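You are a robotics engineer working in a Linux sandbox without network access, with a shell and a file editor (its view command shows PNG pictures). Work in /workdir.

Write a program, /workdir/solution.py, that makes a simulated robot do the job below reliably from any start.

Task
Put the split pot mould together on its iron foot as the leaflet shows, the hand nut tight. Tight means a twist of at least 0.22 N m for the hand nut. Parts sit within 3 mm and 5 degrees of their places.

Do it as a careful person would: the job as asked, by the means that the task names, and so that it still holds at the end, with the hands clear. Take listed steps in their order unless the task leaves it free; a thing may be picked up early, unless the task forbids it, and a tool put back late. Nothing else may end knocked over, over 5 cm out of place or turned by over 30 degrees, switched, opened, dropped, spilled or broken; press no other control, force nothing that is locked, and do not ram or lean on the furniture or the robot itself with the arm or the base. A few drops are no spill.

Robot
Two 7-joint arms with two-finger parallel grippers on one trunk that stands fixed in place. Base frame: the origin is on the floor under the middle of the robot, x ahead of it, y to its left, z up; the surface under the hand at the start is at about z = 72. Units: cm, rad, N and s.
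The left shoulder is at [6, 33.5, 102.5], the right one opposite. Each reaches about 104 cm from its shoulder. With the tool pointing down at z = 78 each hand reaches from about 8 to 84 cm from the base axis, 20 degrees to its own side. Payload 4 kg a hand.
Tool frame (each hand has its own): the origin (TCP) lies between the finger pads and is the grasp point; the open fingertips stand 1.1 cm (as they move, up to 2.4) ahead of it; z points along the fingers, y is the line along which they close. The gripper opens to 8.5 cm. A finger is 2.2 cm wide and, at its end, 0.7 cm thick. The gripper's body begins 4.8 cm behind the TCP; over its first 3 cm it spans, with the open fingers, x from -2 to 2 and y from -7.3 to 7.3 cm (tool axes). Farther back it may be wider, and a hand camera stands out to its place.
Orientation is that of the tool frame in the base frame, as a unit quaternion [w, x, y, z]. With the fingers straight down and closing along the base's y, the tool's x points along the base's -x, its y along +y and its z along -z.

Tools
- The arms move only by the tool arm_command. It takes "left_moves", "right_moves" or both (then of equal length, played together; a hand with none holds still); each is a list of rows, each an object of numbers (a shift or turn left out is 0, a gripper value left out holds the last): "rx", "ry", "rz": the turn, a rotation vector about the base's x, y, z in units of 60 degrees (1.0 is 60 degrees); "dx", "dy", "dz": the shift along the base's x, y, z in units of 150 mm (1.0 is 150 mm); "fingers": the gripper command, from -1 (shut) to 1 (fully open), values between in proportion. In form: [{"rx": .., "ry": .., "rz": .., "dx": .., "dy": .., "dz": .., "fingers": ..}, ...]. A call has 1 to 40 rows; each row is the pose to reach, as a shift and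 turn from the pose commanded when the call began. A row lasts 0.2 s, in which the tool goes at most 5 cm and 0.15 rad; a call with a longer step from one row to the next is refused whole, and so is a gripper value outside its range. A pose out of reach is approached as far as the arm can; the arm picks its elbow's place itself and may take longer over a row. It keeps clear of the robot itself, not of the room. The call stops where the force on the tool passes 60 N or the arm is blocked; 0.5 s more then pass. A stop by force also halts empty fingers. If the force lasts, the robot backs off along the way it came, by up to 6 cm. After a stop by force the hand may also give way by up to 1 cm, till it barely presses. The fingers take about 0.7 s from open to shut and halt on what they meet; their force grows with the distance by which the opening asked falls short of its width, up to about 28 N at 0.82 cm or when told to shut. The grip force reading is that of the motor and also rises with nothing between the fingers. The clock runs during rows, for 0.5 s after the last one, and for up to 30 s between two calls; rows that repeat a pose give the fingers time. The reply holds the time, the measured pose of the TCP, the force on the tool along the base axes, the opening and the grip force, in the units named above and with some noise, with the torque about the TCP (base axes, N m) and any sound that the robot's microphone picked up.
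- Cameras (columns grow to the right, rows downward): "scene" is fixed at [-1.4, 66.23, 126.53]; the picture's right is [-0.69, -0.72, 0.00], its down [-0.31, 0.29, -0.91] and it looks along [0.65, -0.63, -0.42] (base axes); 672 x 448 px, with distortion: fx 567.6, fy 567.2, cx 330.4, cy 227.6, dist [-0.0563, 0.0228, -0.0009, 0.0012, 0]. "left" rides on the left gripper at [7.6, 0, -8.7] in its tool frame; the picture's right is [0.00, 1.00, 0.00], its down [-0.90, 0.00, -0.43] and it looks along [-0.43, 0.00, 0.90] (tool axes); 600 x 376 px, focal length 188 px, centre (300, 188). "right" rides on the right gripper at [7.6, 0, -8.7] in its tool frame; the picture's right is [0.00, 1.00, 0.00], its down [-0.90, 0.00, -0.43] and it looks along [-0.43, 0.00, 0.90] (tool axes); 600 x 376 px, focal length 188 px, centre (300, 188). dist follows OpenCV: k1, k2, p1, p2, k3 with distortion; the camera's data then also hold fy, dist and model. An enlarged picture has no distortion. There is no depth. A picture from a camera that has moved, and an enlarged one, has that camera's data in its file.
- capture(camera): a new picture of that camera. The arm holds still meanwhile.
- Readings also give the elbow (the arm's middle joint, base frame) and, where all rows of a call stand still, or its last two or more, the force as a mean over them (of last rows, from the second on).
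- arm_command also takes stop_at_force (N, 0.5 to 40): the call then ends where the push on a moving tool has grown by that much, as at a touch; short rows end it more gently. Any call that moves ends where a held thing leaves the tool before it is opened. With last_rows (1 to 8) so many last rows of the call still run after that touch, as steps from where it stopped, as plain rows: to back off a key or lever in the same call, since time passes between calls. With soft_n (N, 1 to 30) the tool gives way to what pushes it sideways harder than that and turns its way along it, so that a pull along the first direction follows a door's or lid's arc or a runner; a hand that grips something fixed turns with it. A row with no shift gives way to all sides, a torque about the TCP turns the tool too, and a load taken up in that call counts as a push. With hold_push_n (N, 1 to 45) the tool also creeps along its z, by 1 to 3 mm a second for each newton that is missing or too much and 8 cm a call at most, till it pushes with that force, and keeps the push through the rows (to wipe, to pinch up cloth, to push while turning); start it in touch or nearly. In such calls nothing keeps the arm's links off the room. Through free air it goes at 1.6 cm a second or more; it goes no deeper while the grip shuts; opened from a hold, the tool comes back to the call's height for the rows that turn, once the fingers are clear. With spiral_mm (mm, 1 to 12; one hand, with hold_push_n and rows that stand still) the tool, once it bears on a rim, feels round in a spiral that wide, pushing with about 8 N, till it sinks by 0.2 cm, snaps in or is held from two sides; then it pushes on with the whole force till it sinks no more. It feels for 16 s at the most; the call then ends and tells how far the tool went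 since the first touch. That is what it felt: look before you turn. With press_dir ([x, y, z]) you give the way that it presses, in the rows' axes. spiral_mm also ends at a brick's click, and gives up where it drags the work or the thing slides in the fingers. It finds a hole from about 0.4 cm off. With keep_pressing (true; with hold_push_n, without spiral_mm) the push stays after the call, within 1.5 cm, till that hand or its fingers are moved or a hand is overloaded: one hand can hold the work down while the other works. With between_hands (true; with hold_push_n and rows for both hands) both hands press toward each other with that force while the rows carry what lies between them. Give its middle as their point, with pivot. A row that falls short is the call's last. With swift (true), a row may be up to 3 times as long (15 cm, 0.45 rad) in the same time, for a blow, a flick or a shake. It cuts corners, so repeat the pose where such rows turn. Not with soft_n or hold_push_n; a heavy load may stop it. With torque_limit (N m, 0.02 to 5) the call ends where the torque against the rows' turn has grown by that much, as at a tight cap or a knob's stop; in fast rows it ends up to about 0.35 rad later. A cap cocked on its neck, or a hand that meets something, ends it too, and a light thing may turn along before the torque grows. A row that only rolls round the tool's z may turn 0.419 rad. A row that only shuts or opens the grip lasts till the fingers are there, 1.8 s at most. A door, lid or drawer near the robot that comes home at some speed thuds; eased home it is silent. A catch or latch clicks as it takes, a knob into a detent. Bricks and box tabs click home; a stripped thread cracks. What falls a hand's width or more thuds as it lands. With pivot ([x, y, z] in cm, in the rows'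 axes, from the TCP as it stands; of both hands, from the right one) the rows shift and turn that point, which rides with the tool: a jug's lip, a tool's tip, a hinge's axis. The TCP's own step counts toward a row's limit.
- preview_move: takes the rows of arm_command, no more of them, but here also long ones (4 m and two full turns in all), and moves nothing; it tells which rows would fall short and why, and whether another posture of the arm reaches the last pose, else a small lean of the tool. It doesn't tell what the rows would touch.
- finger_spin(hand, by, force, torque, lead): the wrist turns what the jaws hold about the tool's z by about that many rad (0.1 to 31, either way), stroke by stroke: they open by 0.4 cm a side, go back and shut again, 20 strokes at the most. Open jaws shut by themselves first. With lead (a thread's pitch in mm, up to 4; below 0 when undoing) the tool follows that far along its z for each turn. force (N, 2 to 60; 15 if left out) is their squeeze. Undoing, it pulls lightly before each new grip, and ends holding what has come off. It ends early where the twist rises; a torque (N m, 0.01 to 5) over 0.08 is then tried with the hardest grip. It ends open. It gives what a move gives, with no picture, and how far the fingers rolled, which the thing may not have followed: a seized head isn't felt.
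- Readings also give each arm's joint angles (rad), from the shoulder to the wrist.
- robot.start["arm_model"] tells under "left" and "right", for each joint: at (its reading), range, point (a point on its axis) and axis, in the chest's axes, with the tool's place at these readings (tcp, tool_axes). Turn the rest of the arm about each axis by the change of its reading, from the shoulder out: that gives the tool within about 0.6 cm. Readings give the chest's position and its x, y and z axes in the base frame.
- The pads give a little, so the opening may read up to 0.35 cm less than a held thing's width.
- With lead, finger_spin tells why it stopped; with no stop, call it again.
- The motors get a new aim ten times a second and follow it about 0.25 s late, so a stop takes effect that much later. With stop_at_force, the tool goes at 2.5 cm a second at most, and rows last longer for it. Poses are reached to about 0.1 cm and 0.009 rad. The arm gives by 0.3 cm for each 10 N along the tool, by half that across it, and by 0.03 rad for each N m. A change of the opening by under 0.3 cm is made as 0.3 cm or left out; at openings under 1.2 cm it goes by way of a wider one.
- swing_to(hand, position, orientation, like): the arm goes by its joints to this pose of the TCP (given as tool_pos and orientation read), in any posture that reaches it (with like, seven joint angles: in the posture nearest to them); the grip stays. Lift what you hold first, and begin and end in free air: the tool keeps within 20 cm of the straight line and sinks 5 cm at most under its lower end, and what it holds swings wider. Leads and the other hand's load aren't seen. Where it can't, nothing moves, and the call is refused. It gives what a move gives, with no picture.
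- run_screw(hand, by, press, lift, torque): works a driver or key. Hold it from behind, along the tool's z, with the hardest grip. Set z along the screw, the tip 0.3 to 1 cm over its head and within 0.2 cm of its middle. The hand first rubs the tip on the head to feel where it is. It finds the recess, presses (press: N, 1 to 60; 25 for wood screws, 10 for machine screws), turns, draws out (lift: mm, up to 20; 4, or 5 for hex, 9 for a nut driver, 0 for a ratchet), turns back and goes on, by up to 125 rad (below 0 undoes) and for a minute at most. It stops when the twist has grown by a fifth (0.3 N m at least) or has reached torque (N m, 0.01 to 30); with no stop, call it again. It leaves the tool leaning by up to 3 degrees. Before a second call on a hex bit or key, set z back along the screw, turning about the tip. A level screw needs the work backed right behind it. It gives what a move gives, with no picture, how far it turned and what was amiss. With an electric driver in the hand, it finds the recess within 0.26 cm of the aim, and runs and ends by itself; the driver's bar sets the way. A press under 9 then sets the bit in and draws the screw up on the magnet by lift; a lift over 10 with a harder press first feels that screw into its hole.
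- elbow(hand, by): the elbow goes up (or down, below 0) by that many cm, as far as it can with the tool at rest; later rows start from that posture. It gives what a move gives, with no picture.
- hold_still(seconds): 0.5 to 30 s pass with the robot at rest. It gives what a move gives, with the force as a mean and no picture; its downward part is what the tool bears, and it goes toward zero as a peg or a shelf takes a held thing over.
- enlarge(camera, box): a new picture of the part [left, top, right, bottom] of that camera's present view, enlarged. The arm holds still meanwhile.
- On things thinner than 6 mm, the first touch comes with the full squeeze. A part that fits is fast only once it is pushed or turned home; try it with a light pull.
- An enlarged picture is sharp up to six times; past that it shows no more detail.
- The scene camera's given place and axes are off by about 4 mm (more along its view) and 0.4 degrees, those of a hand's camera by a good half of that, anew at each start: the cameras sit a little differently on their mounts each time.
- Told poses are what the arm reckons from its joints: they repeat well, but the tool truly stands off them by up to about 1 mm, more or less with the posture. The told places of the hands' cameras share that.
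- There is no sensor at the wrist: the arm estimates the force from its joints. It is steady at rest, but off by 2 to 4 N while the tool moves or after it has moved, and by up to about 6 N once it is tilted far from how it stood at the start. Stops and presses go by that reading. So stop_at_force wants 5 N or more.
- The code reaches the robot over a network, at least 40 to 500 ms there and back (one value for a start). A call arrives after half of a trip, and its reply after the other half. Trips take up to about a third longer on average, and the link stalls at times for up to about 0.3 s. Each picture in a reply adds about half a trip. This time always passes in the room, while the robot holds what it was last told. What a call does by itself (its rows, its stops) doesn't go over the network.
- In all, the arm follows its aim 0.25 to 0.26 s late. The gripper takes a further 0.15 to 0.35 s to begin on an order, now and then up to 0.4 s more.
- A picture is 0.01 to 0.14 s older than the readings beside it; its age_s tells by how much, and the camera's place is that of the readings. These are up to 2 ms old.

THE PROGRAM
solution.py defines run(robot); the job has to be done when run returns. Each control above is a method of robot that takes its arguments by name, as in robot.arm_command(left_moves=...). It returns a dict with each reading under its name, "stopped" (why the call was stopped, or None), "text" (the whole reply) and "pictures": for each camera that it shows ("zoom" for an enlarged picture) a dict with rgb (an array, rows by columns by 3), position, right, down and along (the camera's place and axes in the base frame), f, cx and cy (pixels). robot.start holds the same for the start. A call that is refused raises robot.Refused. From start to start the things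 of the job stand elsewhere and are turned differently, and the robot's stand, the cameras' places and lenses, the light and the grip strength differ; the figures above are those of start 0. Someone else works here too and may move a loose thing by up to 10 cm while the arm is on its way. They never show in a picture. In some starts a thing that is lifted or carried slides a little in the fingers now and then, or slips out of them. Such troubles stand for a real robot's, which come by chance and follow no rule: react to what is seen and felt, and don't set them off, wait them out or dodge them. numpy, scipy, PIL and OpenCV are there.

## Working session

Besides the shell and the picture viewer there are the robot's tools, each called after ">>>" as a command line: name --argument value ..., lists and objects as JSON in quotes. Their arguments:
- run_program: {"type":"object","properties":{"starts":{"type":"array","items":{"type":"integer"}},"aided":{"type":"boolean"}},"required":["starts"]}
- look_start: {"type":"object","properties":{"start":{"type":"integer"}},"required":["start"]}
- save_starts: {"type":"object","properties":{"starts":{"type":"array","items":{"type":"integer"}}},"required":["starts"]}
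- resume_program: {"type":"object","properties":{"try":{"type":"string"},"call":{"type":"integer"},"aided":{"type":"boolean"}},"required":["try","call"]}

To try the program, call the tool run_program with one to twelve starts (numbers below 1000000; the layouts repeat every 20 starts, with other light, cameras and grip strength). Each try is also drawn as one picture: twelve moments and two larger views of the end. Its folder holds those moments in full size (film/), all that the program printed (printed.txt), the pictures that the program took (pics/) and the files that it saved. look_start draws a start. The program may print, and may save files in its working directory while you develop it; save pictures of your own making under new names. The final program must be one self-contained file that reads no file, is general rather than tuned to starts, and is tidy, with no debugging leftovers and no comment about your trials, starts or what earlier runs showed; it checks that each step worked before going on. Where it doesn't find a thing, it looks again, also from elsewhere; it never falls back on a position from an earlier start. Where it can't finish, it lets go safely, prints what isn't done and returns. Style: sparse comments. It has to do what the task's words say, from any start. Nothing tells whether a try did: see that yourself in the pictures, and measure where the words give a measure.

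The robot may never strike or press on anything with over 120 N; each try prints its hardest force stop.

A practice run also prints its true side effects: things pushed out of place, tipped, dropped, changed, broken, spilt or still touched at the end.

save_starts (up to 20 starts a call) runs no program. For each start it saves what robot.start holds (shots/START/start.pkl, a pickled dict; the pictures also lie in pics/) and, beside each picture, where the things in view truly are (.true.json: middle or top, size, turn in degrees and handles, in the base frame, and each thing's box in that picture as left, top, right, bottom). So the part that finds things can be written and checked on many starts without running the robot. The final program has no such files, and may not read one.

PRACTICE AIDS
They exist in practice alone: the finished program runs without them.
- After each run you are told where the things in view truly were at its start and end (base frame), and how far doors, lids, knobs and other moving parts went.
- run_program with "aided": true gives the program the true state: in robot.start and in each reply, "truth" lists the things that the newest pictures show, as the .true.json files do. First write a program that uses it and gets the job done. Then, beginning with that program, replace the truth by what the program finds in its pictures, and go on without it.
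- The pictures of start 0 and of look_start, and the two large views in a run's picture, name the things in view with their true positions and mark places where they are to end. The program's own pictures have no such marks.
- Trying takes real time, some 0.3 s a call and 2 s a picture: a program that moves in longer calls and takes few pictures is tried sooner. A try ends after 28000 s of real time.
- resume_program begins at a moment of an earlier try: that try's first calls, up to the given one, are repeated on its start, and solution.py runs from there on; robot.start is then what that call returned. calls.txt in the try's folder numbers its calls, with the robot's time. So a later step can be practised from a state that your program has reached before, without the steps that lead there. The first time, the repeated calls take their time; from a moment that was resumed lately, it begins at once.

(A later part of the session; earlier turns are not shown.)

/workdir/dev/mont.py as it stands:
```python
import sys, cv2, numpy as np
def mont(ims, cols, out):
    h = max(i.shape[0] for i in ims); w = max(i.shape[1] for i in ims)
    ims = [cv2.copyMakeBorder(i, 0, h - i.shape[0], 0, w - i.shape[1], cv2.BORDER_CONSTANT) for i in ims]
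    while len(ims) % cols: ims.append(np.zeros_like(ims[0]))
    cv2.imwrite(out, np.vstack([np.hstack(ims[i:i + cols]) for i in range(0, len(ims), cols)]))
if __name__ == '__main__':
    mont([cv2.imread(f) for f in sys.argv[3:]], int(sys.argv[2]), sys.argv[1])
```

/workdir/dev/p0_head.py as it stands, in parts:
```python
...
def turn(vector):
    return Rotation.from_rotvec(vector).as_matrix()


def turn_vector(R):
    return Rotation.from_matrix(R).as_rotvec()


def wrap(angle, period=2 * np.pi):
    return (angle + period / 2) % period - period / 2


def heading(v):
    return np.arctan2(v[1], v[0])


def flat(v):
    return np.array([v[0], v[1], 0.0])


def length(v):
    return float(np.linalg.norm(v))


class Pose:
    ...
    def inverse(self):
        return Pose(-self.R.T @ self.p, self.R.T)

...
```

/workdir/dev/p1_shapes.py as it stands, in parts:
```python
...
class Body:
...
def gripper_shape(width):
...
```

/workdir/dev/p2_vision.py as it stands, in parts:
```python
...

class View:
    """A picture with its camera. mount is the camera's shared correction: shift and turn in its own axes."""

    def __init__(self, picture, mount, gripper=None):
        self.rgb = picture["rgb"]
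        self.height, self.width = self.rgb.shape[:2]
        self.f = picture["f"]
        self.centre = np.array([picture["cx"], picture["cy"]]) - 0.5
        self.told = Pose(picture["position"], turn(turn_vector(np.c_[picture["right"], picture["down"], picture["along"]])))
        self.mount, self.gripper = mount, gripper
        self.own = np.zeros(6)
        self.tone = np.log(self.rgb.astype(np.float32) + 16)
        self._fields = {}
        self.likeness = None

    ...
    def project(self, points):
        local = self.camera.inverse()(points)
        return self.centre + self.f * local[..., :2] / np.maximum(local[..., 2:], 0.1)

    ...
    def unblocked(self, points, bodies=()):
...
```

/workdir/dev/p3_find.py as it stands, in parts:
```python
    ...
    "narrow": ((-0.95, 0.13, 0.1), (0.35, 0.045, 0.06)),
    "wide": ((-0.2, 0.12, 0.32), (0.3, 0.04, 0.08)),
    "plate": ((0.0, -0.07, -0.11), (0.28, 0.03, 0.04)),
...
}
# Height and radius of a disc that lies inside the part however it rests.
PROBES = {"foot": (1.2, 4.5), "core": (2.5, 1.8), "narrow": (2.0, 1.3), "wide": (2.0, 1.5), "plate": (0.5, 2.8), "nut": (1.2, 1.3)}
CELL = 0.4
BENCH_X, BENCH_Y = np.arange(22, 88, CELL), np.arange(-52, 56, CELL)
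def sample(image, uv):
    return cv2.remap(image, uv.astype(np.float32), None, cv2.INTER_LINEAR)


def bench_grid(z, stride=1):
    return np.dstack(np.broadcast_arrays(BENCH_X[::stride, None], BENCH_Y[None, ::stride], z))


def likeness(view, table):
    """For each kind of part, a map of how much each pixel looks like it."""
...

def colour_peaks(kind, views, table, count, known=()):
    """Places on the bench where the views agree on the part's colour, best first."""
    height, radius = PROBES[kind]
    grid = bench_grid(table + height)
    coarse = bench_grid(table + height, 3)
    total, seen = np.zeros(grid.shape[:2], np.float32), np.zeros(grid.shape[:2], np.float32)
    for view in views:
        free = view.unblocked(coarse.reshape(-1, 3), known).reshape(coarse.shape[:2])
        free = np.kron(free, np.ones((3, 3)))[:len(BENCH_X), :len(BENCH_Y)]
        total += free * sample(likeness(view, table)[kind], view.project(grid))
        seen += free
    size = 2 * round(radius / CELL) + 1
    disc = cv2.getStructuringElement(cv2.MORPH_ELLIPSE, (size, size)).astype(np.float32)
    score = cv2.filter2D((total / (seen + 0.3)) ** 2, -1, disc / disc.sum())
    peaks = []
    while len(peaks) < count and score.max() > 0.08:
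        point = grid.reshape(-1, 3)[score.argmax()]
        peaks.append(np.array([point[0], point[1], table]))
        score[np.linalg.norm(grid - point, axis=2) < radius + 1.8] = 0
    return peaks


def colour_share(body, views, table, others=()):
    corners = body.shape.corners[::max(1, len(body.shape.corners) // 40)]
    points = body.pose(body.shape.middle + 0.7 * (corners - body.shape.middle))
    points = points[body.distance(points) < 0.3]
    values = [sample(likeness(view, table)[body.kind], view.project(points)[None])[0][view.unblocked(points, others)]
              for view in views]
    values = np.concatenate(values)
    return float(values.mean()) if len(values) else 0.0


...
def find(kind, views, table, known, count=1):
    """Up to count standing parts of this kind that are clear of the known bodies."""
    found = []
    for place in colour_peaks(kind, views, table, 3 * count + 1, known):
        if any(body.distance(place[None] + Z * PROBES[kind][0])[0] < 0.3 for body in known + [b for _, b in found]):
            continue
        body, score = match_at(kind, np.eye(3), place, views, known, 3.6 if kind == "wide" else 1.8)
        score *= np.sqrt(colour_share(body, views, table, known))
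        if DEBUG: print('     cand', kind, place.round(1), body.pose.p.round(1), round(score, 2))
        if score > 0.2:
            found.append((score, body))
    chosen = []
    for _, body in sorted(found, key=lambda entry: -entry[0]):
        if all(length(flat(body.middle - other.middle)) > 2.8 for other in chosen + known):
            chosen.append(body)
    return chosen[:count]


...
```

View /tmp/o.png

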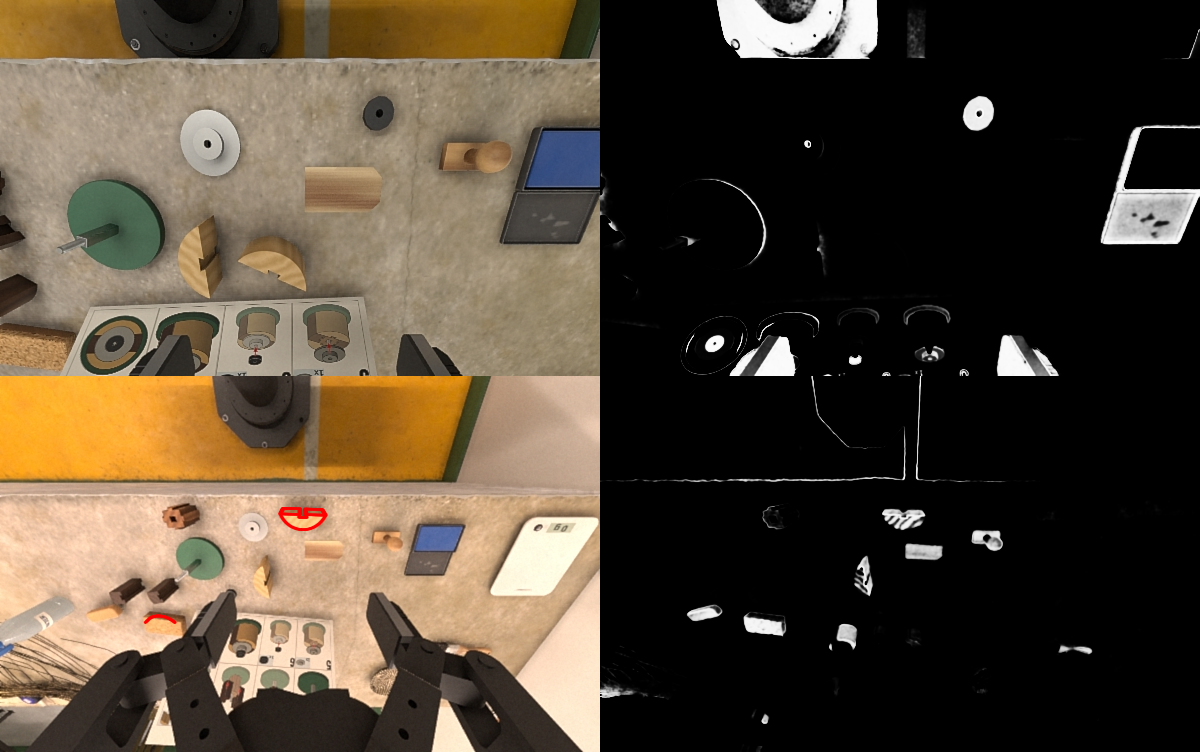

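```bash
cd /workdir/dev && python3 - <<'EOF'
s=open('p3_find.py').read()
s=s.replace('"wide": ((-0.2, 0.12, 0.32), (0.3, 0.04, 0.08))','"wide": ((-0.15, 0.11, 0.31), (0.32, 0.05, 0.085))')
a=s.index('def colour_peaks'); b=s.index('def colour_share')
s=s[:a]+'''def ring_mean(image, inner, outer):
    ticks = np.arange(-round(outer / CELL), round(outer / CELL) + 1) * CELL
    radius = np.hypot(ticks[:, None], ticks[None])
    ring = ((radius >= inner) & (radius <= outer)).astype(np.float32)
    return cv2.filter2D(image, -1, ring / ring.sum())


def colour_peaks(kind, views, table, known=()):
    """Places on the bench where the views agree on the part's colour, best first."""
    height, inner, outer, beyond = PROBES[kind]
    grid, coarse = bench_grid(table + height), bench_grid(table + height, 3)
    total, seen = np.zeros((2, *grid.shape[:2]), np.float32)
    for view in views:
        free = view.unblocked(coarse.reshape(-1, 3), known).reshape(coarse.shape[:2])
        free = np.kron(free, np.ones((3, 3)))[:len(BENCH_X), :len(BENCH_Y)]
        total += free * sample(likeness(view, table)[kind], view.project(grid))
        seen += free
    agreed = (total / (seen + 0.3)) ** 2
    score = ring_mean(agreed, inner, outer) - ring_mean(agreed, beyond, beyond + 1.2)
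    peaks = []
    while len(peaks) < 14 and score.max() > 0.05:
        point = grid.reshape(-1, 3)[score.argmax()]
        peaks.append(np.array([point[0], point[1], table]))
        score[np.linalg.norm(grid - point, axis=2) < outer + 1.8] = 0
    return peaks


'''+s[b:]
s=s.replace('''# Height and radius of a disc that lies inside the part however it rests.
PROBES = {"foot": (1.2, 4.5), "core": (2.5, 1.8), "narrow": (2.0, 1.3), "wide": (2.0, 1.5), "plate": (0.5, 2.8), "nut": (1.2, 1.3)}''','''# Height, inner and outer radius of a ring that lies inside the part however it rests, and a radius outside it.
PROBES = {"foot": (1.2, 5.0, 5.9, 6.6), "core": (2.5, 0, 1.8, 4.2), "narrow": (2.0, 0, 1.3, 4.0),
          "wide": (2.0, 0, 1.5, 5.0), "plate": (0.5, 0, 2.8, 4.0), "nut": (1.2, 0, 1.3, 2.4)}''')
s=s.replace("colour_peaks(kind, views, table, 3 * count + 1, known):","colour_peaks(kind, views, table, known):")
s=s.replace('''        if score > 0.2:
            found.append((score, body))
''','''        if score > 0.25:
            found.append((score, body))
        if sum(score > 0.42 for score, _ in found) >= count:
            break
''')
open('p3_find.py','w').write(s)
EOF
cat > p4_hand.py <<'EOF'
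# ---------------------------------------------------------------- arms

class Trouble(Exception):
    """A step went wrong in a way that a new look and a new try may mend."""


class Hand:
    """One arm with its gripper and camera."""

    def __init__(self, robot, name, readings):
        self.robot, self.name, self.readings = robot, name, readings
        self.side = 1 if name == "left" else -1
        model, picture = robot.start["arm_model"][name], robot.start["pictures"][name]
        shoulder, elbow, wrist = np.array(model["point"])[1::2]
        self.shoulder = shoulder + robot.start["chest position"]
        self.span = length(elbow - shoulder) + length(wrist - elbow)
        self.wrist_back = length(model["tcp"] - wrist)
        tool = Pose(self.pose.p, turn(turn_vector(np.array(model["tool_axes"]).T)))
        self.lens = tool.inverse() @ told_camera(picture)
        self.mount = np.zeros(6)
        self.lens_f, self.frame = picture["f"], np.array(picture["rgb"].shape[1::-1], float)
        self.calibrated = False
        self.load = None
        self._shapes = {}

    def reading(self, key):
        return self.readings[f"{self.name}_{key}"]

    @property
    def pose(self):
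        w, x, y, z = self.reading("orientation")
        return Pose(self.reading("tool_pos"), Rotation.from_quat([x, y, z, w]).as_matrix())

    @property
    def width(self):
        return self.reading("width")

    @property
    def held(self):
        return self.load.at(self.pose @ self.load.pose)

    def gripper(self, pose, width):
        key = round(float(np.clip(width, 0, 8.5)), 1)
        if key not in self._shapes:
            self._shapes[key] = gripper_shape(key)
        return Body("gripper", pose, self._shapes[key])

    def slack(self, pose):
        """How many cm of its span the arm has to spare at this pose."""
        distance = length(pose.p - self.wrist_back * pose.R[:, 2] - self.shoulder)
        return min(self.span - distance, distance - 25)

    def wind(self, pose):
        """About where the last joint stands at this pose; it can't pass half a turn."""
        outward = heading(pose.p - self.shoulder)
        return wrap(2.75 - self.side * (heading(-pose.R[:, 0]) - outward) - 0.02 * (72 - length(flat(pose.p - self.shoulder))) * 0 + WIND)

    def path(self, stops, start=None, step=3.5):
        """Poses a row apart through the stops, rolling the way that keeps the last joint off its end."""
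        here = start or self.pose
        joint = self.wind(here)
        if start is None:
            actual = self.reading("joint angles")[6]
            joint = actual + wrap(joint - actual)
        poses = []
        for stop in stops:
            roll = wrap(heading(stop.R[:, 1]) - heading(here.R[:, 1]))
            swing = self.side * (heading(stop.p - self.shoulder) - heading(here.p - self.shoulder))
            ends = joint - self.side * roll + swing
            if abs(ends) > np.pi + (0.5 if abs(roll) < 0.5 else 0):
                roll += self.side * np.sign(ends) * 2 * np.pi
            joint += swing - self.side * roll
            rest = turn_vector(here.R.T @ turn(-Z * roll) @ stop.R)
            count = int(max(length(stop.p - here.p) / step, (abs(roll) + length(rest)) / 0.14)) + 1
            poses += [Pose(here.p + t * (stop.p - here.p), turn(Z * roll * t) @ here.R @ turn(rest * t))
                      for t in np.arange(1, count + 1) / count]
            here = stop
        return poses

    def call(self, control, **arguments):
        reply = getattr(self.robot, control)(**arguments)
        self.readings.update(reply)
        LOG(control, self, arguments, reply)
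        return reply

    def command(self, rows, **options):
        return self.call("arm_command", **{f"{self.name}_moves": rows}, **options)

    def follow(self, poses, settle=0, **options):
        """Plays the poses as rows. Returns why the arm was stopped, or None."""
        while poses:
            here, rows = self.pose, []
            for pose in poses[:40 - settle]:
                rotation = turn_vector(pose.R @ here.R.T)
                if length(rotation) > 2.9:
                    break
                rows.append(dict(zip(("dx", "dy", "dz", "rx", "ry", "rz"),
                                     map(float, [*(pose.p - here.p) / 15, *rotation / (np.pi / 3)]))))
            poses = poses[len(rows):]
            stopped = self.command(rows + rows[-1:] * (0 if poses else settle), **options)["stopped"]
            if stopped:
                return stopped
            if poses:
                poses = self.path(poses[:1]) + poses[1:]
        return None

    def move(self, *stops, step=3.5, settle=1, **options):
        return self.follow(self.path(stops, step=step), settle, **options)

    def servo(self, goal, tolerance=0.025):
        for _ in range(4):
            if length(goal.p - self.pose.p) < tolerance and length(turn_vector(goal.R @ self.pose.R.T)) < 0.004:
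                break
            stopped = self.move(goal, settle=2)
            if stopped:
                raise Trouble(f"the {self.name} arm was stopped: {stopped}")

    def open(self, width):
        self.command([{"fingers": float(np.clip(width / 4.25 - 1, -1, 1))}])

    def picture(self, box):
        picture = self.robot.enlarge(camera=self.name, box=[float(v) for v in box])["pictures"]["zoom"]
        camera = told_camera(picture)
        # The camera is tied to the told TCP, so that pictures and moves share one frame.
        tool = Pose(self.pose.p, camera.R @ self.lens.R.T)
        view = View(dict(picture, position=tool(self.lens.p)), self.mount, self.gripper(tool, self.width))
        LOG("view", self, view, None)
        return view

    def look(self, points, margin=1.0):
        """A picture enlarged to show the points with a margin of so many cm."""
        local = (self.pose @ self.lens).inverse()(points)
        depth = np.maximum(local[:, 2:], 3)
        uv, pad = self.frame / 2 + self.lens_f * local[:, :2] / depth, margin * self.lens_f / depth
        low, high = (uv - pad).min(0), (uv + pad).max(0)
        half = self.frame / 2 * np.clip(((high - low) / self.frame).max(), 1 / 6, 1)
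        centre = np.clip((low + high) / 2, half, self.frame - half)
        return self.picture([*(centre - half), *(centre + half)])


EOF
python3 - <<'EOF'
s=open('/workdir/dev/p2_vision.py').read()
s=s.replace('''class View:''','''def told_camera(picture):
    return Pose(picture["position"], turn(turn_vector(np.c_[picture["right"], picture["down"], picture["along"]])))


class View:''')
s=s.replace('''Pose(picture["position"], turn(turn_vector(np.c_[picture["right"], picture["down"], picture["along"]])))
        self.mount''','''told_camera(picture)
        self.mount''')
open('/workdir/dev/p2_vision.py','w').write(s)
EOF
cat > /tmp/t7.py <<'EOF'
exec(open('/workdir/dev/lab.py').read())
rows=[]
for f in ['/workdir/runs/003_start17/log.pkl']+[f'/workdir/runs/005_start{s}/log.pkl' for s in (20,21,22,23)]:
    D=pickle.load(open(f,'rb')); L=D if isinstance(D,list) else D['cal']
    for e in L:
        side=1 if e['hand']=='left' else -1
        p,R=e['pose']; d=p-[6,33.5*side,102.5]
        rel=side*wrap(heading(-R[:,0])-heading(d)-side*2.5)+2.5
        rows.append((side,length(flat(d)),rel,e['q'][6],e['q'][6]+rel,e['q'][2]))
print(np.array(rows)[::2].round(2))
for s in (0,1,2,3,4):
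    st=pickle.load(open(f'/workdir/shots/{s}/start.pkl','rb'))
    for h,side in (('left',1),('right',-1)):
        d=np.array(st[h+'_tool_pos'])-[6,33.5*side,102.5]; print(h, round(st[h+'_joint angles'][6]-side*heading(d),2), st[h+'_joint angles'][2], end=' | ')
EOF
python3 /tmp/t7.py; python3 /tmp/t5.py | grep -E "BAD|MISS|^2[0-3]" | sed 's/ | [a-z]* [0-9.]*\/[-0-9]* |/ |/g; s/ | [a-z]* [0-9.]*\/[-0-9]* |/ |/g'
```

```text
[[-1.   62.63  0.62  2.24  2.87 -0.65]
 [-1.   64.31  0.74  2.15  2.89 -0.63]
 [-1.   37.29  0.54  2.11  2.65 -0.74]
 [-1.   53.28  0.76  1.97  2.73 -0.67]
 [-1.   56.15  0.91  1.87  2.78 -0.66]
 [ 1.   47.73  0.15  2.36  2.5  -0.99]
 [ 1.   69.18  0.74  2.18  2.92 -0.82]
 [ 1.   61.84  0.7   2.03  2.73 -0.88]
 [ 1.   69.04  0.93  1.97  2.9  -0.81]
 [ 1.   48.47  0.38  2.15  2.53 -0.96]
 [ 1.   42.85  0.26  2.2   2.46 -1.02]
 [ 1.   27.23  0.34  2.03  2.37 -1.15]
 [ 1.   56.56  0.58  2.34  2.92 -0.59]
 [ 1.   46.08  2.1   0.95  3.05 -0.18]
 [ 1.   48.79  3.83 -0.91  2.92  0.38]
 [-1.   54.25  0.56  2.22  2.79 -0.89]
 [-1.   43.92  2.08  0.81  2.89 -0.47]
 [-1.   46.53  3.82 -1.11  2.71  0.09]
 [ 1.   57.54  0.55  2.44  2.99 -0.42]
 [ 1.   47.13  2.06  1.08  3.14 -0.03]
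 [ 1.   49.51  3.79 -0.73  3.06  0.52]
 [-1.   64.03  0.49  2.5   2.99 -0.59]
 [-1.   53.83  2.01  1.01  3.02 -0.24]
 [-1.   55.78  3.72 -0.72  3.    0.28]]
left 3.08 -0.429 | right 2.93 -0.75 | left 2.98 -0.623 | right 3.0 -0.628 | left 2.7 -1.215 | right 2.88 -0.686 | left 3.04 -0.412 | right 2.96 -0.899 | left 3.04 -0.555 | right 2.96 -0.874 | 20 | leaf 0.3 | na 0.2/-1 | nu 0.1/4 | 2.5s 5.0s
21 | leaf 0.3 | na 0.1/-1 | nu 0.3/-1 | 2.4s 3.4s
22 | leaf 0.1 | na 0.3/-1 | nu 0.6/0 | 2.5s 5.0s
23 | leaf 4.2 | na 0.1/-0 | nu 0.1/10 | 2.5s 4.5s
4 | leaf 0.6 | na 0.2/174 BAD | pl 0.2/-2 | 1.9s 3.8s
5 | leaf 0.7 | na 0.4/179 BAD | nu 0.2/4 | 1.9s 2.0s
6 | leaf? [79.2 34.  72. ] | na 0.7/-174 BAD | nu 0.5/7 | 1.9s 3.7s
10 | leaf? [75.7 28.  72. ] | na 0.3/178 BAD | wi 17.8/-61 BAD | 1.9s 5.4s
11 | leaf 1.3 | na 0.5/1 | wi 13.3/170 BAD | 1.9s 4.8s
12 | leaf? [75.2 18.5 72. ] | na 0.3/180 BAD | na 0.1/176 BAD | nu 0.3/4 | 1.8s 4.2s
13 | leaf 1.1 | na 0.4/180 BAD | nu 0.2/3 | 1.5s 5.1s
14 | leaf? [69.4 22.1 72. ] | na 0.5/-130 BAD | na 0.3/-173 BAD | pl 25.3/0 BAD | nu 42.0/-5 BAD | 1.7s 5.2s
15 | leaf? [69.4 18.8 72. ] | na 0.3/-175 BAD | nu 0.2/10 | 1.6s 3.2s
```

```bash
cd /workdir; ls -la . dev runs; wc -l dev/*.py; cat dev/p0_head.py dev/p1_shapes.py
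```

```text
.:
total 32
drwxr-xr-x  7 agent agent 4096 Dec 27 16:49 .
drwxr-xr-x 22 root  root  4096 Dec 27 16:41 ..
drwxr-xr-x  2 agent agent 4096 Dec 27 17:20 dev
drwxr-xr-x  2 agent agent 4096 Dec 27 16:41 pics
drwxr-xr-x  9 agent agent 4096 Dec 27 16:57 runs
drwxr-xr-x 42 agent agent 4096 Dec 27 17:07 shots
-rw-r--r--  1 agent agent 3789 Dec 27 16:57 solution.py
drwxr-xr-x  3 agent agent 4096 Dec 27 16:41 start0

dev:
total 72
drwxr-xr-x 2 agent agent 4096 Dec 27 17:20 .
drwxr-xr-x 7 agent agent 4096 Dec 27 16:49 ..
-rw-r--r-- 1 agent agent 1988 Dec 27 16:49 base0.py
-rw-r--r-- 1 agent agent  770 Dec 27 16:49 e1.py
-rw-r--r-- 1 agent agent 1521 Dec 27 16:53 e2.py
-rw-r--r-- 1 agent agent 1801 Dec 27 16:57 e3.py
-rw-r--r-- 1 agent agent 1821 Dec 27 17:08 lab.py
-rw-r--r-- 1 agent agent  495 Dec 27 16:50 mont.py
-rw-r--r-- 1 agent agent 1527 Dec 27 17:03 p0_head.py
-rw-r--r-- 1 agent agent 6977 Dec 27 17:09 p1_shapes.py
-rw-r--r-- 1 agent agent 9385 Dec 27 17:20 p2_vision.py
-rw-r--r-- 1 agent agent 5931 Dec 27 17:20 p3_find.py
-rw-r--r-- 1 agent agent 6316 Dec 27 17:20 p4_hand.py

runs:
total 36
drwxr-xr-x 9 agent agent 4096 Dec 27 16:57 .
drwxr-xr-x 7 agent agent 4096 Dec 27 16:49 ..
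drwxr-xr-x 4 agent agent 4096 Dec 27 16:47 002_start0
drwxr-xr-x 4 agent agent 4096 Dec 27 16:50 003_start17
drwxr-xr-x 4 agent agent 4096 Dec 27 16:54 004_start4
drwxr-xr-x 4 agent agent 4096 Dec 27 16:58 005_start20
drwxr-xr-x 4 agent agent 4096 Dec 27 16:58 005_start21
drwxr-xr-x 4 agent agent 4096 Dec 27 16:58 005_start22
drwxr-xr-x 4 agent agent 4096 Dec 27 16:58 005_start23
   41 dev/base0.py
   16 dev/e1.py
   29 dev/e2.py
   28 dev/e3.py
   29 dev/lab.py
    8 dev/mont.py
   64 dev/p0_head.py
  157 dev/p1_shapes.py
  183 dev/p2_vision.py
  121 dev/p3_find.py
  140 dev/p4_hand.py
  816 total
"""Puts the split pot mould together: core, narrow cheeks, wide cheeks, clamp plate, hand nut.

Parts are located by fitting edge models of them to pictures of the hand cameras.
Units are cm and rad; poses are in the base frame.
"""
import cv2
import numpy as np
from scipy.spatial import ConvexHull
from scipy.spatial.transform import Rotation

X, Y, Z = np.eye(3)
DOWN = np.diag([-1.0, 1.0, -1.0])


def unit(v):
    return v / np.maximum(np.linalg.norm(v, axis=-1, keepdims=True), 1e-9)


def turn(vector):
    return Rotation.from_rotvec(vector).as_matrix()


def turn_vector(R):
    return Rotation.from_matrix(R).as_rotvec()


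def wrap(angle, period=2 * np.pi):
    return (angle + period / 2) % period - period / 2


def heading(v):
    return np.arctan2(v[1], v[0])


def flat(v):
    return np.array([v[0], v[1], 0.0])


def length(v):
    return float(np.linalg.norm(v))


class Pose:
    def __init__(self, p=(0, 0, 0), R=np.eye(3)):
        self.p, self.R = np.array(p, float), np.array(R, float)

    def __matmul__(self, other):
        return Pose(self.p + self.R @ other.p, self.R @ other.R)

    def __add__(self, shift):
        return Pose(self.p + shift, self.R)

    def __call__(self, points):
        return np.asarray(points) @ self.R.T + self.p

    def inverse(self):
        return Pose(-self.R.T @ self.p, self.R.T)

    def turned(self, vector, about=None):
        about = self.p if about is None else about
        R = turn(vector)
        return Pose(about + R @ (self.p - about), R @ self.R)


# ---------------------------------------------------------------- shapes

def circle(radius, count=48):
    a = np.arange(count) * 2 * np.pi / count
    return radius * np.c_[np.cos(a), np.sin(a)]


def rectangle(x0, x1, y0, y1):
    return np.array([[x0, y0], [x1, y0], [x1, y1], [x0, y1]])


def loft(outline, z0, z1, top=None):
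    top = outline if top is None else top
    return np.c_[outline, np.full(len(outline), z0)], np.c_[top, np.full(len(top), z1)]


class Shape:
    """Edge samples and convex pieces of a thing, with its origin under its middle."""

    def __init__(self, lofts, holes=(), step=0.15):
        self.lofts = lofts
        self.pieces = [np.unique(ConvexHull(np.vstack(rings)).equations.round(4), axis=0) for rings in lofts]
        self.corners = np.vstack([np.vstack(rings) for rings in lofts])
        self.middle = (self.corners.min(0) + self.corners.max(0)) / 2
        self.radius = np.linalg.norm(self.corners - self.middle, axis=1).max()
        self.step = step
        self.holes = holes
        self._edges = None

    def edges(self):
        """Points, tangents, the normals of the two faces and whether they meet sharply."""
        if self._edges is None:
            rows = []
            for index, (low, high) in enumerate(self.lofts):
                others = self.pieces[:index] + self.pieces[index + 1:]
                rows += [row for row in self._samples(low, high, True) if self._exposed(row, others)]
            for low, high in self.holes:
                rows += self._samples(low[::-1], high[::-1], False)
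            P, T, A, B = np.array(rows).transpose(1, 0, 2)
            self._edges = P, T, A, B, (A * B).sum(1) < 0.88
        return self._edges

    def _samples(self, low, high, uprights):
        sides = unit(np.cross(np.roll(low, -1, 0) - low, high - low))
        rows = []
        for i, side in enumerate(sides):
            lines = [(low[i - 1], low[i], sides[i - 1], -Z), (high[i - 1], high[i], sides[i - 1], Z)]
            if uprights:
                lines.append((low[i], high[i], sides[i - 1], side))
            for a, b, first, second in lines:
                count = max(1, round(length(b - a) / self.step))
                rows += [(a + (b - a) * (k + 0.5) / count, unit(b - a), first, second) for k in range(count)]
        return rows

    @staticmethod
    def _exposed(row, others):
        point, _, a, b = row
        probes = np.array([point + 0.04 * a - 0.02 * b, point + 0.04 * b - 0.02 * a])
        return not any(((probes @ planes[:, :3].T + planes[:, 3]).max(1) < 0).any() for planes in others)


MOULD_RADIUS, CHEEK_FACE, HEIGHT = 5.0, 1.85, 7.0
CHEEK_OUT = (MOULD_RADIUS + CHEEK_FACE) / 2
DISC_TOP, POST_TOP, STUD_TOP = 1.5, 8.3, 11.6
FLANGE_TOP, BOSS_TOP, NUT_TOP = 0.5, 1.7, 1.7


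def cheek_shape(half_width):
    limit = np.arcsin(half_width / MOULD_RADIUS)
    a = np.linspace(-limit, limit, int(limit * 20))
    outline = list(MOULD_RADIUS * np.c_[np.cos(a), np.sin(a)])
    slot = [(CHEEK_FACE, 0.65), (CHEEK_FACE + 0.6, 0.86), (CHEEK_FACE + 0.6, -0.86), (CHEEK_FACE, -0.65)]
    if outline[-1][0] > CHEEK_FACE + 0.1:
        slot = [(CHEEK_FACE, half_width)] + slot + [(CHEEK_FACE, -half_width)]
    return Shape([loft(np.array(outline + slot) - [CHEEK_OUT, 0], 0, HEIGHT)])


def core_shape():
    lofts = [loft(rectangle(-1.8, 1.8, -1.8, 1.8), 0, HEIGHT)]
    tail = np.array([[1.8, -0.59], [2.4, -0.8], [2.4, 0.8], [1.8, 0.59]])
    tip = np.array([[1.8, -0.35], [2.26, -0.5], [2.26, 0.5], [1.8, 0.35]])
    for k in range(4):
        R = turn(Z * k * np.pi / 2)[:2, :2].T
        lofts += [loft(tail @ R, 0, HEIGHT - 1), loft(tail @ R, HEIGHT - 1, HEIGHT, tip @ R)]
    return Shape(lofts, [loft(rectangle(-0.65, 0.65, -0.65, 0.65), 0, HEIGHT)])


SHAPES = {
    "foot": Shape([loft(circle(6, 160), 0, DISC_TOP), loft(rectangle(-0.6, 0.6, -0.6, 0.6), DISC_TOP, POST_TOP),
                   loft(circle(0.39, 20), POST_TOP, STUD_TOP - 0.08),
                   loft(circle(0.39, 20), STUD_TOP - 0.08, STUD_TOP, circle(0.32, 20))]),
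    "core": core_shape(),
    "narrow": cheek_shape(1.8),
    "wide": cheek_shape(np.sqrt(MOULD_RADIUS ** 2 - CHEEK_FACE ** 2)),
    "plate": Shape([loft(circle(3.6, 96), 0, FLANGE_TOP), loft(circle(1.7, 64), FLANGE_TOP, BOSS_TOP)],
                   [loft(circle(0.45, 24), 0, BOSS_TOP)]),
    "nut": Shape([loft(circle(1.3), 0, 0.4), loft(circle(1.7, 12), 0.4, NUT_TOP)],
                 [loft(circle(0.4, 24), 0, NUT_TOP)]),
    "leaflet": Shape([loft(rectangle(0, 0.1, -21, 21), 0, 26.5, rectangle(15.2, 15.3, -21, 21))], step=0.5),
}
SYMMETRY = {"foot": 4, "core": 4, "narrow": 1, "wide": 1, "plate": 72, "nut": 12}


class Body:
    def __init__(self, kind, pose, shape=None):
        self.kind, self.pose, self.shape = kind, pose, shape or SHAPES[kind]

    def at(self, pose):
        return Body(self.kind, pose, self.shape)

    @property
    def middle(self):
        return self.pose(self.shape.middle)

    @property
    def lean(self):
        return float(np.arccos(np.clip(self.pose.R[2, 2], -1, 1)))

    def distance(self, points):
        """A lower bound of each point's distance from the body; below 0 inside."""
        local = self.pose.inverse()(points)
        return np.min([(local @ planes[:, :3].T + planes[:, 3]).max(1) for planes in self.shape.pieces], axis=0)

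    def hides(self, points, eye):
        inverse = self.pose.inverse()
        local, eye = inverse(points), inverse(eye)
        hidden = np.zeros(len(points), bool)
        aside = np.linalg.norm(np.cross(self.shape.middle - eye, unit(local - eye)), axis=1)
        near = np.flatnonzero(aside < self.shape.radius)
        for planes in self.shape.pieces:
            here = local[near] @ planes[:, :3].T + planes[:, 3]
            there = planes[:, :3] @ eye + planes[:, 3]
            t = here / np.where(np.abs(here - there) < 1e-9, 1e-9, here - there)
            enter = np.where(here > 0, np.where(there > 0, 2, t), 0).max(1)
            leave = np.where((there > 0) & (here <= 0), t, 1).min(1)
            hidden[near] |= enter < leave
        return hidden


def fingertip(width):
    """How far the fingertips stand ahead of the TCP at this opening."""
    return np.sqrt(5.7 ** 2 - (width / 2 - 0.52) ** 2) - 3.23


def gripper_shape(width):
    tip, half = fingertip(width), width / 2
    lofts = [loft(rectangle(-2, 2, -4.2, 4.2), -8, -4.8), loft(rectangle(-5.3, 4.5, -4.5, 4.5), -30, -8),
             loft(rectangle(6.3, 9.8, -2.4, 2.4), -16, -8)]
    for side in (np.array([1, 1]), np.array([-1, -1])):
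        knee = rectangle(-1.9, 1.9, half, half + 3.1) * side
        lofts += [loft(rectangle(-1.1, 1.1, half, half + 0.7) * side, tip - 3.8, tip),
                  loft(rectangle(-1.1, 1.1, half + 0.7, half + 1.4) * side, tip - 3.8, tip - 0.6),
                  loft(knee, tip - 5.2, tip - 3.8),
                  loft(rectangle(-1.9, 1.9, 0.5, 6.8) * side, -9, tip - 5.2, knee)]
    return Shape(lofts, step=0.6)
```

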